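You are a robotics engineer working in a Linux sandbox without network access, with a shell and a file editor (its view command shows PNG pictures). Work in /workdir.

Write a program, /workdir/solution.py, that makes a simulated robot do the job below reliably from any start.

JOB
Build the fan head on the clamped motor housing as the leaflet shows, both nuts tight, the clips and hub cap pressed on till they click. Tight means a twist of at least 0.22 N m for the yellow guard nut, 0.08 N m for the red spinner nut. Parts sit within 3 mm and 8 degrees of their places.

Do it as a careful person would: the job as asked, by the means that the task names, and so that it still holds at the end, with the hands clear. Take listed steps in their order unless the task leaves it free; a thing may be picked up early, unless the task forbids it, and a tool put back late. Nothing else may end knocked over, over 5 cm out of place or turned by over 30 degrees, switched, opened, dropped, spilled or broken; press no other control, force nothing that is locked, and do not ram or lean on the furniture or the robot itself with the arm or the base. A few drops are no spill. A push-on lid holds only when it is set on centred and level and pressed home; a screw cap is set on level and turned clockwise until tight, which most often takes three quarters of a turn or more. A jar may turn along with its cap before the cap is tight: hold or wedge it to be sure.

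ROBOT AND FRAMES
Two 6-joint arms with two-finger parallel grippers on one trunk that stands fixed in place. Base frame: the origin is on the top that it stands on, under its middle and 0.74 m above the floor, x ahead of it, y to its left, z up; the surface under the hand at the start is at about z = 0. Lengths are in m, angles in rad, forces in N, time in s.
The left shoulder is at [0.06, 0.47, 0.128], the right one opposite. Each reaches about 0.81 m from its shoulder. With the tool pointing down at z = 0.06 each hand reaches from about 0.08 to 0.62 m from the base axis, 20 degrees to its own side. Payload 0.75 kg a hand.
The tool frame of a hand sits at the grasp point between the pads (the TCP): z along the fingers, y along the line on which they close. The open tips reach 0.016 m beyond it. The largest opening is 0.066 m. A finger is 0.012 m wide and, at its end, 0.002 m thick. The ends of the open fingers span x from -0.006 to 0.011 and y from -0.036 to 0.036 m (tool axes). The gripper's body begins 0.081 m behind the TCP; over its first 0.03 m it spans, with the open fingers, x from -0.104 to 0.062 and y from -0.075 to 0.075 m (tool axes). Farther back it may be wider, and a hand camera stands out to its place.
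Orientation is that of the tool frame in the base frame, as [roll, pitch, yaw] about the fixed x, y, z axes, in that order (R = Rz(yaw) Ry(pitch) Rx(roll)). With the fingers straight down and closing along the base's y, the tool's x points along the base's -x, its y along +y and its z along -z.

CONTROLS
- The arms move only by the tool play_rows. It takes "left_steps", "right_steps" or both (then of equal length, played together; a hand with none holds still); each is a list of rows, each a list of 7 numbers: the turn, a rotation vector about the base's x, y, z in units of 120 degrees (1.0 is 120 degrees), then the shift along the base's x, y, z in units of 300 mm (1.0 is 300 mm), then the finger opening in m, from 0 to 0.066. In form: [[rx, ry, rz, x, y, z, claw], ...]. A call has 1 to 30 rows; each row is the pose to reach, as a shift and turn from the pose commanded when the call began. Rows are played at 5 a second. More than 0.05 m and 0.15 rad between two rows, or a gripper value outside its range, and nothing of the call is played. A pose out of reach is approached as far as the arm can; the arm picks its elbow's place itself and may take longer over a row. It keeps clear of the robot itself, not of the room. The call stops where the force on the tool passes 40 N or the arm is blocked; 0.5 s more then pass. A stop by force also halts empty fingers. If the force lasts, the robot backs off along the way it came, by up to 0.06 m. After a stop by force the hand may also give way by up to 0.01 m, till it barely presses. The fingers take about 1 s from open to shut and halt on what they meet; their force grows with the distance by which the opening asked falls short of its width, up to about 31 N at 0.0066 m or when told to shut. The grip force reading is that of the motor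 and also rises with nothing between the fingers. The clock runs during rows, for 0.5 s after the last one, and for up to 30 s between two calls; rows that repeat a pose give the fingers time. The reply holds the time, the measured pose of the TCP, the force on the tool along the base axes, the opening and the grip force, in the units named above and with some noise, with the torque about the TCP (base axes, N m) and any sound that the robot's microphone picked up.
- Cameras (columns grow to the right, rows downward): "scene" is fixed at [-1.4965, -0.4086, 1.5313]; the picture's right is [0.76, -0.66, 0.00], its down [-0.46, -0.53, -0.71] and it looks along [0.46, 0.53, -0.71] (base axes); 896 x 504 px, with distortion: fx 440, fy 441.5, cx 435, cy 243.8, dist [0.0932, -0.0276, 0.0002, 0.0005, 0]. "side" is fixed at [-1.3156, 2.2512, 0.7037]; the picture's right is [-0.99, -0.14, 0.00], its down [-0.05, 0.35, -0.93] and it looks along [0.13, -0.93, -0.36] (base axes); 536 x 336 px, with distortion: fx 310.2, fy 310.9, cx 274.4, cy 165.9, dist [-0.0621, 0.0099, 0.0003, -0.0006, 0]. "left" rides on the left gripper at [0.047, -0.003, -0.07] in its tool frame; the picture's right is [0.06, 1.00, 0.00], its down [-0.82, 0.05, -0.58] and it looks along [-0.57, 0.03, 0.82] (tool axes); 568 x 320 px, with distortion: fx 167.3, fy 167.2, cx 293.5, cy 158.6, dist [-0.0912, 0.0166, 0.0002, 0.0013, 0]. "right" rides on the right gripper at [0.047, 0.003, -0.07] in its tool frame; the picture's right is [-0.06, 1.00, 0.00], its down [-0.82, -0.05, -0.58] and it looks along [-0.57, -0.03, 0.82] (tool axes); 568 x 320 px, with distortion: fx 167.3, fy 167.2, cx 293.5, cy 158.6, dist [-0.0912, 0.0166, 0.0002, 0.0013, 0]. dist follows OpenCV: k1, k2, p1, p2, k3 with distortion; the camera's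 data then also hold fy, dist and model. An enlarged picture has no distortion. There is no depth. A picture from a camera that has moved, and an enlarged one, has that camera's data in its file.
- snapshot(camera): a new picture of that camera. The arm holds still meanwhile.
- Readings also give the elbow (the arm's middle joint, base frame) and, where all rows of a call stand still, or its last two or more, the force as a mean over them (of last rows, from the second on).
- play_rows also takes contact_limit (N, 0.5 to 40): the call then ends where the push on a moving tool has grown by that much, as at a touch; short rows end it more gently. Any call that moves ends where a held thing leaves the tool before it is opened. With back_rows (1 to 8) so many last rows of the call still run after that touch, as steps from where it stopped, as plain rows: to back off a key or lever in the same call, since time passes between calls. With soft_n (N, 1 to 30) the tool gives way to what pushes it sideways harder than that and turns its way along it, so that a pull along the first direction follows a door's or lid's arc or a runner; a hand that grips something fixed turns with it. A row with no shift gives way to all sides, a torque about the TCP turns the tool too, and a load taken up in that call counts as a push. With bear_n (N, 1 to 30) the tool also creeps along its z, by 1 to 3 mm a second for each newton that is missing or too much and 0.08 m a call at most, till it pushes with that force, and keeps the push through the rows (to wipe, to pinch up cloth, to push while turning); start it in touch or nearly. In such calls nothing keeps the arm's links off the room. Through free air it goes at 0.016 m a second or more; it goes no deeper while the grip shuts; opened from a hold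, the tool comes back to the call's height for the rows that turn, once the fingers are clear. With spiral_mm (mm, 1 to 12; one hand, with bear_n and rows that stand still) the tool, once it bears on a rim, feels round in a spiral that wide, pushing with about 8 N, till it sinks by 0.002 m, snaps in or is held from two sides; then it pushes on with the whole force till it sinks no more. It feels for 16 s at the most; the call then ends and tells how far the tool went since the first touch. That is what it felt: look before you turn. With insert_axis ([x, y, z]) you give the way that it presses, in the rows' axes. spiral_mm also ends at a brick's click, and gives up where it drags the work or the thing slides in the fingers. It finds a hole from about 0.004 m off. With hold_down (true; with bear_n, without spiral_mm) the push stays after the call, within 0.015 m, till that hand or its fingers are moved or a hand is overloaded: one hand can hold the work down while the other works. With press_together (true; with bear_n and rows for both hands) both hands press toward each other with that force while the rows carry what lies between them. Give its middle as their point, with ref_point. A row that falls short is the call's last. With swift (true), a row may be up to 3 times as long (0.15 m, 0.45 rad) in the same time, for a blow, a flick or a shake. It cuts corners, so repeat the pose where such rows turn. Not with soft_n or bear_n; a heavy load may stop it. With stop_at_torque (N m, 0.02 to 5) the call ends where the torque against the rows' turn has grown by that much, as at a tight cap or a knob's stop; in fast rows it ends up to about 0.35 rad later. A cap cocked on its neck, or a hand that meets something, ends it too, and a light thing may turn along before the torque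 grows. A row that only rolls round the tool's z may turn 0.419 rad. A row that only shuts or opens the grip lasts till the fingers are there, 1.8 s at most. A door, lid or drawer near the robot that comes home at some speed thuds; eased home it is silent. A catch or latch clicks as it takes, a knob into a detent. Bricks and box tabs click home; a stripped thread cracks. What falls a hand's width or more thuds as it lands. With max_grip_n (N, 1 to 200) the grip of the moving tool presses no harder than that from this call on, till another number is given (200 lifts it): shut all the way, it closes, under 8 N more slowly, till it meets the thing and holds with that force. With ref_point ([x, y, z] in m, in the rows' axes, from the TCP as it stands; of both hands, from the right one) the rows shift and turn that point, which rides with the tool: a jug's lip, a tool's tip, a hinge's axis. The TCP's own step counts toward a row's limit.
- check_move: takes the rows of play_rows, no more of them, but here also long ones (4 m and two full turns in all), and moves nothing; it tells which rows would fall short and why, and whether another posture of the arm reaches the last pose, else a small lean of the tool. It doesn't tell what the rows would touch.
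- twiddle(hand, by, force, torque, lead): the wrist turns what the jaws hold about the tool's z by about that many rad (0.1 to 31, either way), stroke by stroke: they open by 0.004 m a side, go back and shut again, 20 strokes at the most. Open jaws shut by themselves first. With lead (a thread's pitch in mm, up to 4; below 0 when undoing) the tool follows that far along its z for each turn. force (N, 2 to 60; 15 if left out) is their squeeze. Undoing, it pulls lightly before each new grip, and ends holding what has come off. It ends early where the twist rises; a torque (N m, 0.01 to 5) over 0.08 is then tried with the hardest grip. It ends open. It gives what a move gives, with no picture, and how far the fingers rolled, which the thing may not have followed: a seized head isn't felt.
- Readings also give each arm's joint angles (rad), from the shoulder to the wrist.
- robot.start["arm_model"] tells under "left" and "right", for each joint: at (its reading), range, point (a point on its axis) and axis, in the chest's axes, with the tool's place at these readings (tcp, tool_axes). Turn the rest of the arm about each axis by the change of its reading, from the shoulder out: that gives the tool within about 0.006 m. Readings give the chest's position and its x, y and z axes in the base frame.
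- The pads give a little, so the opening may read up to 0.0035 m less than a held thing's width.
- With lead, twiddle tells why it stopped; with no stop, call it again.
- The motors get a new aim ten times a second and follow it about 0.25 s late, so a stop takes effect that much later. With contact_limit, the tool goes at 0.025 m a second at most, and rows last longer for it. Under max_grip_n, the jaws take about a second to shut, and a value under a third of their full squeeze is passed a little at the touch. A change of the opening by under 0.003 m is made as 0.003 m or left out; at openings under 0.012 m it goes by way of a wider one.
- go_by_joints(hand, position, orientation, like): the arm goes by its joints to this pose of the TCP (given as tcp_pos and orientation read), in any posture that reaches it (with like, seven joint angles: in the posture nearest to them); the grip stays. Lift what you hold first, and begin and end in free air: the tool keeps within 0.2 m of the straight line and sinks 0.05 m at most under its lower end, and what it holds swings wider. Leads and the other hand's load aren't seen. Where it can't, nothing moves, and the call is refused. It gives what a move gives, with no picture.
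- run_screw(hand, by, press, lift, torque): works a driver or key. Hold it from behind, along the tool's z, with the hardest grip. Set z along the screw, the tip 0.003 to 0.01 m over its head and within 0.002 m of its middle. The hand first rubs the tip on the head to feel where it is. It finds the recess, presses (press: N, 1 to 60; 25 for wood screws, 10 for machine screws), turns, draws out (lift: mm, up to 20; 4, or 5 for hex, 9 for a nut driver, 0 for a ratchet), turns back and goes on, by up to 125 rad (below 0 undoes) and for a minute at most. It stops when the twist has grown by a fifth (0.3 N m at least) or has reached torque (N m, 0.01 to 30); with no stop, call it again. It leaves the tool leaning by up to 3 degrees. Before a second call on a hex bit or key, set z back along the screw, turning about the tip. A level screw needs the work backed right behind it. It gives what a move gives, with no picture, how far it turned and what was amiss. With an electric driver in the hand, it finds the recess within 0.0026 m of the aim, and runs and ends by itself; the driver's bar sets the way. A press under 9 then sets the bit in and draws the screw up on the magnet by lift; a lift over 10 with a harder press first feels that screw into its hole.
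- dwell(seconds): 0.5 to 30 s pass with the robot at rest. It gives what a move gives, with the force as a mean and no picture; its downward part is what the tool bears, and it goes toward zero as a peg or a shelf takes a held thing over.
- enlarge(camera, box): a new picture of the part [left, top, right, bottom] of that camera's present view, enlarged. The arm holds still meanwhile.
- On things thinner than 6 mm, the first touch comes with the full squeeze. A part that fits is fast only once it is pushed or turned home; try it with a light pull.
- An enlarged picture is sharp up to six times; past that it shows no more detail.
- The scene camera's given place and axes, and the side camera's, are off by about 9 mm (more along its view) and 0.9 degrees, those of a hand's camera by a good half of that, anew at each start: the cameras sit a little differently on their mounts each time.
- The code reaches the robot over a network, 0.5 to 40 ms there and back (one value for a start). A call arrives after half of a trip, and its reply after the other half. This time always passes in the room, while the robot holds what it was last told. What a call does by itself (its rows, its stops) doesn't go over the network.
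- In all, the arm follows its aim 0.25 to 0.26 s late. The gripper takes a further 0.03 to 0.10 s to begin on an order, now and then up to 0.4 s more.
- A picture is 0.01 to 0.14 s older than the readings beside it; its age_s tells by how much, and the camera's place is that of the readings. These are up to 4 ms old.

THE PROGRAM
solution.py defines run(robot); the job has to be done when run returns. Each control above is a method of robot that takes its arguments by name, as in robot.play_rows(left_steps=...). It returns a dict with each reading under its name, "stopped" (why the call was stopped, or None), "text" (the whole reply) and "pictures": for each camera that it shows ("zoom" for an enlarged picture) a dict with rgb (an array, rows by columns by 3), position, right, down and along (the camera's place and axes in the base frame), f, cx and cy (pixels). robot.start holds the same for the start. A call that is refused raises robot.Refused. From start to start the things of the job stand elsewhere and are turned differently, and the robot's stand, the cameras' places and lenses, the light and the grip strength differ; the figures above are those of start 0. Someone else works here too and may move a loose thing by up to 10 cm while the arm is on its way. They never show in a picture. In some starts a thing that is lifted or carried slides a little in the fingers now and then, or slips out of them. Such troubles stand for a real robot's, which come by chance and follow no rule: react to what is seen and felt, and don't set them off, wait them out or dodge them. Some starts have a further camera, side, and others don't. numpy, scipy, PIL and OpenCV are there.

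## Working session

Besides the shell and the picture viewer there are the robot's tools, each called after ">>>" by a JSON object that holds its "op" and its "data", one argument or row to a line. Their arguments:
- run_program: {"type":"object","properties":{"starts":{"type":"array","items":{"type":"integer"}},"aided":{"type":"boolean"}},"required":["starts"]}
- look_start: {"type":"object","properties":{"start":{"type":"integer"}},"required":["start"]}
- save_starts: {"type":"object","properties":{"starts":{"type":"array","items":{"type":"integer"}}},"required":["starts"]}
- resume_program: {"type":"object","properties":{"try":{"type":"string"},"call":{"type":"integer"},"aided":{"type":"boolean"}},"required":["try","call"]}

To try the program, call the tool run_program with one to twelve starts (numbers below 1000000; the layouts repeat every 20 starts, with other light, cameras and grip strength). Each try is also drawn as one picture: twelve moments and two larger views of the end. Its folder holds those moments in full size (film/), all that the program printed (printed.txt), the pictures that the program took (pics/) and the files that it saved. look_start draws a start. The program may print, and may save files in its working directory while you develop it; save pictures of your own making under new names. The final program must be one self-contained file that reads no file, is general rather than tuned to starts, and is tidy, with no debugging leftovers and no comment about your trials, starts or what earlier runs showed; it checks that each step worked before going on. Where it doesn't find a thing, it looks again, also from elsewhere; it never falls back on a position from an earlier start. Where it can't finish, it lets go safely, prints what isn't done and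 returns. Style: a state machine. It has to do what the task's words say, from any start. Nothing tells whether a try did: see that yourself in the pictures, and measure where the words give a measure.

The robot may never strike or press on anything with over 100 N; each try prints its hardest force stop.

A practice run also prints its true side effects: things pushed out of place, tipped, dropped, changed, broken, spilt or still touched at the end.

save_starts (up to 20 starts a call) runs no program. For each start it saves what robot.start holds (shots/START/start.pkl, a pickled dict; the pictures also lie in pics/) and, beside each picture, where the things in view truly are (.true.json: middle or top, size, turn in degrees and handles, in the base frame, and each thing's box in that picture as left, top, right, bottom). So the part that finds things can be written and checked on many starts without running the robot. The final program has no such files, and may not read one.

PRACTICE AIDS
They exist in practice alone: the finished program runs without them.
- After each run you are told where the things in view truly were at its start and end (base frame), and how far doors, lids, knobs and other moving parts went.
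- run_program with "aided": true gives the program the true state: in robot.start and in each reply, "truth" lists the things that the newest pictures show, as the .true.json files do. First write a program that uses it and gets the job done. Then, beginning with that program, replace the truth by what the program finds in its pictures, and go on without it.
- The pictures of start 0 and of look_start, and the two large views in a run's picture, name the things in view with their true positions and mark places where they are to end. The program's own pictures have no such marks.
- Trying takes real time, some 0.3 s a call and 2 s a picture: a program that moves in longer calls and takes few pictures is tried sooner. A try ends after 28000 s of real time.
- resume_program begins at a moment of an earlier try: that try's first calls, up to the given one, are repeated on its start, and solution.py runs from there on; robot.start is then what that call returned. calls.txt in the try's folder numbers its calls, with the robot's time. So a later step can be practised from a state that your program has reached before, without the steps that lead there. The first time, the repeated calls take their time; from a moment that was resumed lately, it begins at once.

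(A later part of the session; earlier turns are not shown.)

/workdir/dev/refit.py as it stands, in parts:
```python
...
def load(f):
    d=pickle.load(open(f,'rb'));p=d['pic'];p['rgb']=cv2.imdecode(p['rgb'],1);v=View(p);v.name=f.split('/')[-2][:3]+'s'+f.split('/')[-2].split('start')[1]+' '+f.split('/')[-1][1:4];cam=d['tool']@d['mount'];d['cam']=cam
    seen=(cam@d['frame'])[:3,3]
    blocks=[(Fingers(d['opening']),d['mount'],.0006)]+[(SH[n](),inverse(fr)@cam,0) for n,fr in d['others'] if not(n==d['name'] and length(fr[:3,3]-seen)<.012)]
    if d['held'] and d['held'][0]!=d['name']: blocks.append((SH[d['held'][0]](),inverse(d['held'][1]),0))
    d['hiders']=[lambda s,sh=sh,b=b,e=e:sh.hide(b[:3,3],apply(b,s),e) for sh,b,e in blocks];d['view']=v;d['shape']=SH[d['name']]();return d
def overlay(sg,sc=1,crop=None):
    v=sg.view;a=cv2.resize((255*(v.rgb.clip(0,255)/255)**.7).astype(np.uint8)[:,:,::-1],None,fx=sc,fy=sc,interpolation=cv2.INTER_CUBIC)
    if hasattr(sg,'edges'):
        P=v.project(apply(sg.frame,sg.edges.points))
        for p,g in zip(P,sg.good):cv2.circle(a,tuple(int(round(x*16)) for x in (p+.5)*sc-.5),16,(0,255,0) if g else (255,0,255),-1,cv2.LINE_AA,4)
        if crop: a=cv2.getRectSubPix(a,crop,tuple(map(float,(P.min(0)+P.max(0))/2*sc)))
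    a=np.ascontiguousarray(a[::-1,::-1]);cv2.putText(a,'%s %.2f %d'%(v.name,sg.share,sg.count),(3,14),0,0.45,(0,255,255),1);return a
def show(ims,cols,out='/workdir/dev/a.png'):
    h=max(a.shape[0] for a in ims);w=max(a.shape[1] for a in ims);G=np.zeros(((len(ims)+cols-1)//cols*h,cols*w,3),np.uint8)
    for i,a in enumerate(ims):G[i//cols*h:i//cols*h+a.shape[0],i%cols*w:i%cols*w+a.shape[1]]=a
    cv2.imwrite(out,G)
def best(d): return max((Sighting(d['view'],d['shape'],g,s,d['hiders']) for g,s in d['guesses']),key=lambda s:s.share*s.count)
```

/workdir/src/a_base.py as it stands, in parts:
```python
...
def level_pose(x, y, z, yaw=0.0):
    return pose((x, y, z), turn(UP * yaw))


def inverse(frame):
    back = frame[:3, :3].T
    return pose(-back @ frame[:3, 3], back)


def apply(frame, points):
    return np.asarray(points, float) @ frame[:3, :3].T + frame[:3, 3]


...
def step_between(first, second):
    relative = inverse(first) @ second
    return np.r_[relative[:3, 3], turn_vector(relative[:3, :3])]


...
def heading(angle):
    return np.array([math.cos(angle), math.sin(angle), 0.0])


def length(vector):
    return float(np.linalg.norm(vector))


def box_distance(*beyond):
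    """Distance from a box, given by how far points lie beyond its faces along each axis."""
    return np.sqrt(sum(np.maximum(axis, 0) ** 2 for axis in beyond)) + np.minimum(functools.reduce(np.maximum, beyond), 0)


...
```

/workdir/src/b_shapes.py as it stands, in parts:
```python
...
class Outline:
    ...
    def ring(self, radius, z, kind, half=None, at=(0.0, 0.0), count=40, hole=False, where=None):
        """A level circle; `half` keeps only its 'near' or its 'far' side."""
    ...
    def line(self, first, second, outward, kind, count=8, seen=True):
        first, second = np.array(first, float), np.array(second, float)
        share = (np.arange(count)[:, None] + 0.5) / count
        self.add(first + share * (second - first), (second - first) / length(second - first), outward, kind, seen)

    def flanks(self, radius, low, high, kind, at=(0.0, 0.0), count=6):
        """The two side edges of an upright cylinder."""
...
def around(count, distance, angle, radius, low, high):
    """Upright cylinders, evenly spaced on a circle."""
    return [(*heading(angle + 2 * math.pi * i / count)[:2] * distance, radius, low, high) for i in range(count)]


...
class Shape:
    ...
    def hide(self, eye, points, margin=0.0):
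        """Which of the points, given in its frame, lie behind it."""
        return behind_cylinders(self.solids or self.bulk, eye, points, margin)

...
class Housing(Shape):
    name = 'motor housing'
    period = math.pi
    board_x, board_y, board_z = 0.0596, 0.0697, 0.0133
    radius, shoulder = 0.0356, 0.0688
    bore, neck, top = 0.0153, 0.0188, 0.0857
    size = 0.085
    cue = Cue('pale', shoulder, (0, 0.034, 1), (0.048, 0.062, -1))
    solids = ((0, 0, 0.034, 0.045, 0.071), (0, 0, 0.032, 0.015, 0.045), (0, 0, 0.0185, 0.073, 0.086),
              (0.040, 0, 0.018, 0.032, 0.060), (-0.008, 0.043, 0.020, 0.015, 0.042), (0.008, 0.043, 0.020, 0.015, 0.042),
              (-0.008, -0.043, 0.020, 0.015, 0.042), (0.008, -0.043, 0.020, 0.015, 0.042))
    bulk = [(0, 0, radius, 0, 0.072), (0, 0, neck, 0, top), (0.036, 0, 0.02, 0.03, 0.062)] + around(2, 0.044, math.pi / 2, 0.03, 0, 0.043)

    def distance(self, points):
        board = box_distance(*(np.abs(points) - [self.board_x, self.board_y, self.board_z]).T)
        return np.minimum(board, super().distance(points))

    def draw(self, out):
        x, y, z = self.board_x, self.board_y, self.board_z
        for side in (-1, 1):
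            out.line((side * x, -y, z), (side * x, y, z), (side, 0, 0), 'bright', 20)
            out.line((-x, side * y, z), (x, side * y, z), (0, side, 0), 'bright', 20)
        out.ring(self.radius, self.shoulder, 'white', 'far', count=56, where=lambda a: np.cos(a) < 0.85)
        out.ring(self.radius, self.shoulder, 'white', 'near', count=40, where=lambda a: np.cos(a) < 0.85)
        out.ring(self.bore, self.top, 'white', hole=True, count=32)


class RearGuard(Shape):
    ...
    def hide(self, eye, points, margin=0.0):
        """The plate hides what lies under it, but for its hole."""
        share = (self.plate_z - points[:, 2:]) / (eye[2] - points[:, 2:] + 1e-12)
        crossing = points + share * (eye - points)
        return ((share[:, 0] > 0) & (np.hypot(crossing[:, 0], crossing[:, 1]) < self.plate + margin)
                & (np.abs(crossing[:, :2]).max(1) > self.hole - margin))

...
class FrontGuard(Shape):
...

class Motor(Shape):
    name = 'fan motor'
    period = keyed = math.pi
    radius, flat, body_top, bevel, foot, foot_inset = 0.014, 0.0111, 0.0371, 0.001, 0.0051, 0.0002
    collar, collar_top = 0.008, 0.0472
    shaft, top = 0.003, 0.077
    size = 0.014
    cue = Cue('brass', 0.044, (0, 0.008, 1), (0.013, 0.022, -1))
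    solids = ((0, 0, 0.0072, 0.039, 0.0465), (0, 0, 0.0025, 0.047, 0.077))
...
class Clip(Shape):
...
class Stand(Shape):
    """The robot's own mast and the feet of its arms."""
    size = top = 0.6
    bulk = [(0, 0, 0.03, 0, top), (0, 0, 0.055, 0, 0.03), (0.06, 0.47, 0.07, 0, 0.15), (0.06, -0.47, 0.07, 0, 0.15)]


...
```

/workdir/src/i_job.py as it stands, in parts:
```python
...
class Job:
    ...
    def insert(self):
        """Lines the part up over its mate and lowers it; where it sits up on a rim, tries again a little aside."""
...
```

View /tmp/g.png

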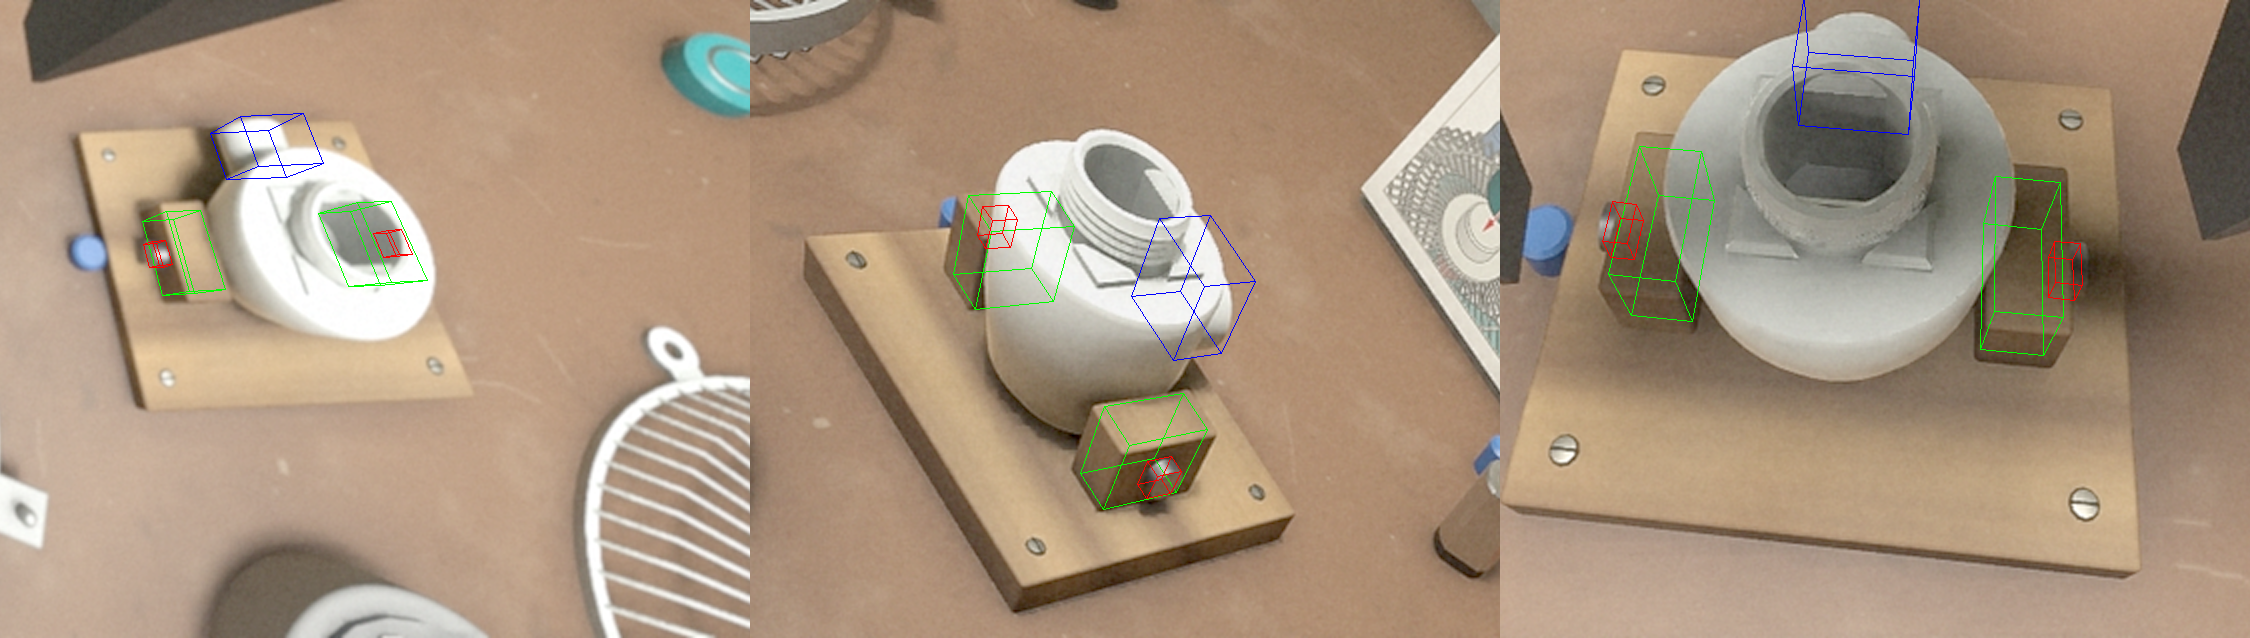

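```bash
cd /workdir; cat dev/refit.py dev/tune.py; grep -A1 'STATE carry blue' runs/030*/log.txt runs/03[3-5]*/log.txt | grep regard | cut -c1-60
```

```text
import sys,glob,pickle
for _f in sorted(glob.glob('/workdir/src/*.py')): exec(compile(open(_f).read(),_f,'exec'),globals())
np.set_printoptions(precision=1,suppress=True,linewidth=170)
SH={c.name:c for c in (Housing,RearGuard,FrontGuard,Motor,GuardNut,Rotor,SpinnerNut,Clip,HubCap,Leaflet)}
def load(f):
    d=pickle.load(open(f,'rb'));p=d['pic'];p['rgb']=cv2.imdecode(p['rgb'],1);v=View(p);v.name=f.split('/')[-2][:3]+'s'+f.split('/')[-2].split('start')[1]+' '+f.split('/')[-1][1:4];cam=d['tool']@d['mount'];d['cam']=cam
    seen=(cam@d['frame'])[:3,3]
    blocks=[(Fingers(d['opening']),d['mount'],.0006)]+[(SH[n](),inverse(fr)@cam,0) for n,fr in d['others'] if not(n==d['name'] and length(fr[:3,3]-seen)<.012)]
    if d['held'] and d['held'][0]!=d['name']: blocks.append((SH[d['held'][0]](),inverse(d['held'][1]),0))
    d['hiders']=[lambda s,sh=sh,b=b,e=e:sh.hide(b[:3,3],apply(b,s),e) for sh,b,e in blocks];d['view']=v;d['shape']=SH[d['name']]();return d
def overlay(sg,sc=1,crop=None):
    v=sg.view;a=cv2.resize((255*(v.rgb.clip(0,255)/255)**.7).astype(np.uint8)[:,:,::-1],None,fx=sc,fy=sc,interpolation=cv2.INTER_CUBIC)
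    if hasattr(sg,'edges'):
        P=v.project(apply(sg.frame,sg.edges.points))
        for p,g in zip(P,sg.good):cv2.circle(a,tuple(int(round(x*16)) for x in (p+.5)*sc-.5),16,(0,255,0) if g else (255,0,255),-1,cv2.LINE_AA,4)
        if crop: a=cv2.getRectSubPix(a,crop,tuple(map(float,(P.min(0)+P.max(0))/2*sc)))
    a=np.ascontiguousarray(a[::-1,::-1]);cv2.putText(a,'%s %.2f %d'%(v.name,sg.share,sg.count),(3,14),0,0.45,(0,255,255),1);return a
def show(ims,cols,out='/workdir/dev/a.png'):
    h=max(a.shape[0] for a in ims);w=max(a.shape[1] for a in ims);G=np.zeros(((len(ims)+cols-1)//cols*h,cols*w,3),np.uint8)
    for i,a in enumerate(ims):G[i//cols*h:i//cols*h+a.shape[0],i%cols*w:i%cols*w+a.shape[1]]=a
    cv2.imwrite(out,G)
def best(d): return max((Sighting(d['view'],d['shape'],g,s,d['hiders']) for g,s in d['guesses']),key=lambda s:s.share*s.count)
import sys;sys.path.insert(0,'/workdir/dev')
from refit import *
def tune(cls,files,steps,rounds=2):
    D=[load(f) for f in files];S=[]
    for d in D:
        s=best(d)
        if s.share>.5: S.append((d,s.frame,min(d['guesses'],key=lambda g:length(step_between(g[0],s.frame)))))
    def score():
        t=0
        for d,fr,(g,sp) in S:
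            s=Sighting.__new__(Sighting);s.view,s.shape,s.frame=d['view'],d['shape'],fr;s.refine(g,np.linalg.inv(sp*1.5+1e-12*np.eye(6)),d['hiders'])
            e=s.edges;o,f=e.locate(s.view,2.5) if 0 else Edges(s.view,s.shape,s.frame,d['hiders']).locate(s.view,2.5);t+=np.mean(f*np.exp(-.5*(o/.8)**2))
        return t/len(S)
    cur=score();print(len(S),'start',round(cur,3))
    for r in range(rounds):
        for k,st in steps.items():
            for sg in(1,-1):
                moved=False
                while True:
                    v=getattr(cls,k);setattr(cls,k,v+sg*st/(1+r));n=score()
                    if n>cur+2e-4: cur=n;moved=True
                    else: setattr(cls,k,v);break
                if moved: break
        print(round(cur,3),{k:round(getattr(cls,k)*1e3,2) for k in steps},flush=True)
runs/030_start41/log.txt-[377 712] regard blue guard clip 0.
runs/030_start41/log.txt-[404 753] regard blue guard clip 0.
runs/030_start41/log.txt-[432 797] regard blue guard clip 0.
runs/030_start41/log.txt-[494 886] regard blue guard clip 0.
runs/030_start42/log.txt-[148 206] regard blue guard clip 0.
runs/030_start42/log.txt-[167 240] regard blue guard clip 0.
runs/030_start42/log.txt-[428 809] regard blue guard clip 0.
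runs/030_start42/log.txt-[453 848] regard blue guard clip 0.
runs/030_start42/log.txt-[481 888] regard blue guard clip 0.
runs/030_start42/log.txt-[507 926] regard blue guard clip 0.
runs/030_start48/log.txt-[102 134] regard blue guard clip 0.
runs/030_start48/log.txt-[363 714] regard blue guard clip 0.
runs/030_start48/log.txt-[389 754] regard blue guard clip 0.
runs/030_start48/log.txt-[444 828] regard blue guard clip 0.
runs/030_start48/log.txt-[613 1043] regard blue guard clip 0
runs/030_start53/log.txt-[378 716] regard blue guard clip 0.
runs/030_start53/log.txt-[406 759] regard blue guard clip 0.
runs/030_start53/log.txt-[429 790] regard blue guard clip 0.
runs/033_start48/log.txt-[363 714] regard blue guard clip 0.
runs/033_start48/log.txt-[451 858] regard blue guard clip 0.
runs/034_start48/log.txt-[363 714] regard blue guard clip 0.
runs/034_start48/log.txt-[463 894] regard blue guard clip 0.
runs/034_start48/log.txt-[520 992] regard blue guard clip 0.
runs/034_start48/log.txt-[549 1032] regard blue guard clip 0
runs/034_start48/log.txt-[585 1079] regard blue guard clip 0
runs/034_start48/log.txt-[602 1108] regard blue guard clip 0
runs/035_start48/log.txt-[363 714] regard blue guard clip 0.
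runs/035_start48/log.txt-[476 875] regard blue guard clip 0.
runs/035_start48/log.txt-[514 924] regard blue guard clip 0.
runs/035_start48/log.txt-[531 949] regard blue guard clip 0.
runs/035_start48/log.txt-[573 1005] regard blue guard clip 0
runs/035_start48/log.txt-[590 1030] regard blue guard clip 0
```

```bash
cd /workdir; python3 - <<'EOF'
import re
p='src/b_shapes.py';s=open(p).read()
s=s.replace('''    solids = ((0, 0, 0.034, 0.045, 0.071), (0, 0, 0.032, 0.015, 0.045), (0, 0, 0.0185, 0.073, 0.086),
              (0.040, 0, 0.018, 0.032, 0.060), (-0.008, 0.043, 0.020, 0.015, 0.042), (0.008, 0.043, 0.020, 0.015, 0.042),
              (-0.008, -0.043, 0.020, 0.015, 0.042), (0.008, -0.043, 0.020, 0.015, 0.042))
    bulk = [(0, 0, radius, 0, 0.072), (0, 0, neck, 0, top), (0.036, 0, 0.02, 0.03, 0.062)] + around(2, 0.044, math.pi / 2, 0.03, 0, 0.043)

    def distance(self, points):
        board = box_distance(*(np.abs(points) - [self.board_x, self.board_y, self.board_z]).T)
        return np.minimum(board, super().distance(points))
''','''    solids = ([(0, 0, 0.034, 0.045, 0.071), (0, 0, 0.032, 0.015, 0.045), (0, 0, 0.0185, 0.073, 0.086), (0.040, 0, 0.018, 0.030, 0.058)]
              + [(x, y, 0.013, 0.015, 0.042) for x in (-0.01, 0.01) for y in (-0.044, 0.044)])
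    bulk = [(0, 0, radius, 0, 0.072), (0, 0, neck, 0, top), (0.036, 0, 0.02, 0.028, 0.06)]
    clamp = (0.018, 0.057, 0.042)

    def distance(self, points):
        boxes = [box_distance(*(np.abs(points) - half).T) for half in ((self.board_x, self.board_y, self.board_z), self.clamp)]
        return np.min([*boxes, super().distance(points)], 0)
''')
s=s.replace("bulk = [(0, 0, 0.03, 0, top), (0, 0, 0.055, 0, 0.03), (0.06","bulk = [(0, 0, 0.016, 0, top), (0, 0, 0.036, 0, 0.1), (0, 0, 0.053, 0, 0.045), (0.06")
s=s.replace('''class Motor(Shape):''','''class Pin(Shape):
    """A pin of the rear guard in an eye of the front guard; its origin is on the eye, and its x points outward."""
    name = 'guard pin'
    period = 2 * math.pi
    size, top, tab_end, tab_half, tab_top, tab_low = 0.01, 0.0094, 0.0089, 0.0089, -0.0044, -0.0074
    eye_in, eye_out, radius = FrontGuard.eye_in, FrontGuard.eye_out, RearGuard.pin_radius
    solids = ((0, 0, 0.0026, 0.0003, top), (0, 0, 0.0084, -0.0035, -0.0005))

    def draw(self, out):
        out.ring(self.eye_out, 0.0, 'any', count=36, where=lambda a: np.cos(a) > -0.6)
        out.ring(self.eye_in, 0.0, 'white', count=20, hole=True)
        out.flanks(self.radius, 0.002, 0.006, 'any', count=4)
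        x, y = self.tab_end, self.tab_half
        out.line((x, -0.007, self.tab_top), (x, 0.007, self.tab_top), (1, 0, 0), 'any', 8)
        for side in (-1, 1):
            out.line((-0.004, side * y, self.tab_top), (0.007, side * y, self.tab_top), (0, side, 0), 'any', 6)


class Motor(Shape):''')
open(p,'w').write(s)
EOF
cat > dev/pin.py <<'EOF'
import sys,re;sys.path.insert(0,'/workdir/dev')
from refit import *
D=[]
for r,ns in (('030_start41','377 404 432 494'),('030_start42','428 453 481 507'),('030_start48','363 389 444 613'),('030_start53','378 406 429'),('034_start48','520')):
    for n in ns.split():
        d=load(f'/workdir/runs/{r}/s{n}_clipb.pkl');rear=[f for k,f in d['others'] if 'rear' in k][0];clip=d['cam']@d['frame']
        pins=[rear@level_pose(*heading(a)[:2]*.107,.0346,a) for a in (np.arange(4)+.5)*math.pi/2];pin=min(pins,key=lambda f:length(f[:3,3]-clip[:3,3]))
        d['hiders'].append(lambda s,b=inverse(d['frame']):Clip().hide(b[:3,3],apply(b,s),0))
        d['shape']=Pin();d['guesses']=[(inverse(d['cam'])@pin,np.diag([.0012,.002,.0007,.005,.005,.02])**2)];D.append(d)
if __name__=='__main__':
    S=[best(d) for d in D]
    for d,s in zip(D,S): print(d['view'].name,'%.2f %d/%d'%(s.share,s.count,s.drawn),step_between(d['guesses'][0][0],s.frame)*1e3)
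    show([overlay(s,2,(420,300)) for s in S],4)
EOF
python3 dev/pin.py
```

```text
030s41 377 0.51 34/68 [ 1.   0.1  0.4  1.4 -0.5 -0.1]
030s41 404 0.44 22/63 [-1.1  0.9  0.4 -0.  -0.3  2. ]
030s41 432 0.68 42/62 [-0.3 -0.9  0.7 -1.3 -0.9 -9.4]
030s41 494 0.68 38/56 [ 0.9  0.9  0.5 -0.4 -0.1  5.2]
030s42 428 0.51 35/68 [ 1.1  0.1  0.5 -1.2  0.3 -5.4]
030s42 453 0.60 41/68 [ 1.2 -0.6 -0.2  0.6  0.5  1.2]
030s42 481 0.51 30/62 [-0.3  0.4  0.5  0.1 -1.2 -8.1]
030s42 507 0.70 39/56 [ 1.9 -0.5 -0.7  0.8  1.   8.7]
030s48 363 0.72 49/68 [ 0.2 -0.3  0.2  1.3 -1.3 -1. ]
030s48 389 0.65 44/68 [ 2.   2.1  0.1 -0.5 -0.  -1.4]
030s48 444 0.69 40/68 [-0.5  1.5  0.1 -2.5  0.6 -0.3]
030s48 613 0.64 25/56 [-0.4 -1.3  0.1  1.7 -0.6  2.8]
030s53 378 0.73 49/68 [ 0.3  0.1  0.5 -0.1 -1.7  6.5]
030s53 406 0.65 40/62 [ 0.8  0.8 -0.  -0.3  0.1  1. ]
030s53 429 0.44 28/68 [ 1.1  0.6 -0.1 -0.  -1.7  0.4]
034s48 520 0.63 43/68 [ 1.3  1.4 -0.1  1.1  0.7  7.6]
```

View /workdir/dev/a.png

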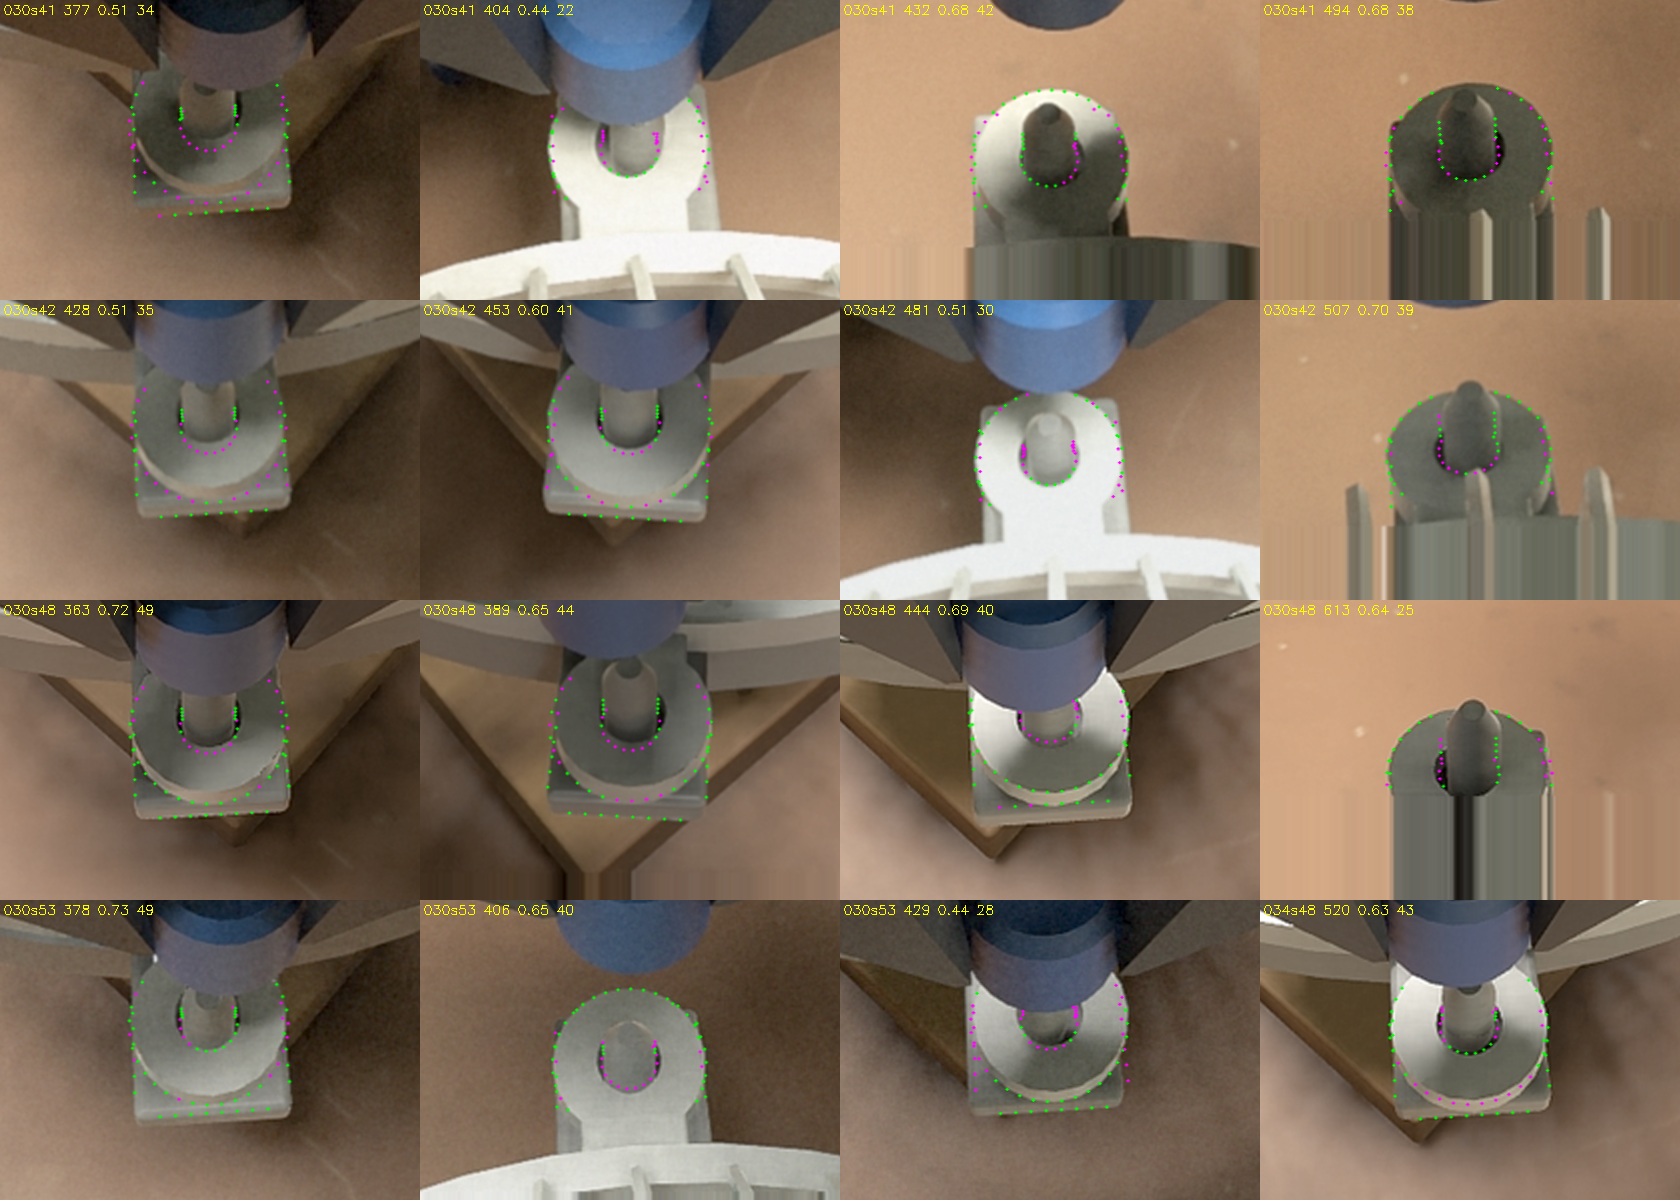

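```bash
cd /workdir; ls; ls dev src; wc -l src/*.py; cat dev/mk.sh dev/mkx.sh
```

```text
dev
pics
runs
shots
solution.py
src
src_v1
start0
dev:
a.png
a2.py
a3.py
a4.py
b.png
ba.py
ba1.pkl
ba2.pkl
ba2.py
ck.py
devlib.py
e1.py
e2.py
e3.py
e4.py
e5.py
e6.py
e7.py
e8.py
f1.py
f2.py
g1.py
g2.py
g3.py
geo.pkl
geo.py
grid.py
h1.py
h2.py
h3.py
kin.py
lay.py
lay2.py
lays.py
lg.sh
lin.pkl
lin.py
lin2.py
m0.png
m1.png
m2.png
m3.png
mk.sh
mkx.sh
mont.py
o1.txt
o2.txt
off.py
ortho.py
pin.py
plot.py
refit.py
see.sh
sim.py
simall.sh
sum.py
sv.py
t.py
tcam.py
tr.py
tune.py
x1.py
x2.py
x3.py
x4.py
x5.py
xlib.py
xp.py

src:
a_base.py
b_shapes.py
c_fit.py
d_world.py
e_arm.py
f_bench.py
g_eyes.py
h_plan.py
i_job.py
  195 src/a_base.py
  456 src/b_shapes.py
  183 src/c_fit.py
  140 src/d_world.py
  263 src/e_arm.py
  151 src/f_bench.py
  141 src/g_eyes.py
  166 src/h_plan.py
  306 src/i_job.py
 2001 total
# usage: mk.sh [checkpoint-path]
cd /workdir; (cat src/*.py dev/devlib.py dev/x4.py; echo "RESUME = '$1'") > solution.py; python3 -c "import solution"
# usage: mkx.sh experiment checkpoint
cd /workdir; (cat src/*.py dev/devlib.py dev/x4.py dev/$1.py; echo "RESUME = '$2'") > solution.py; python3 -c "import solution"
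```

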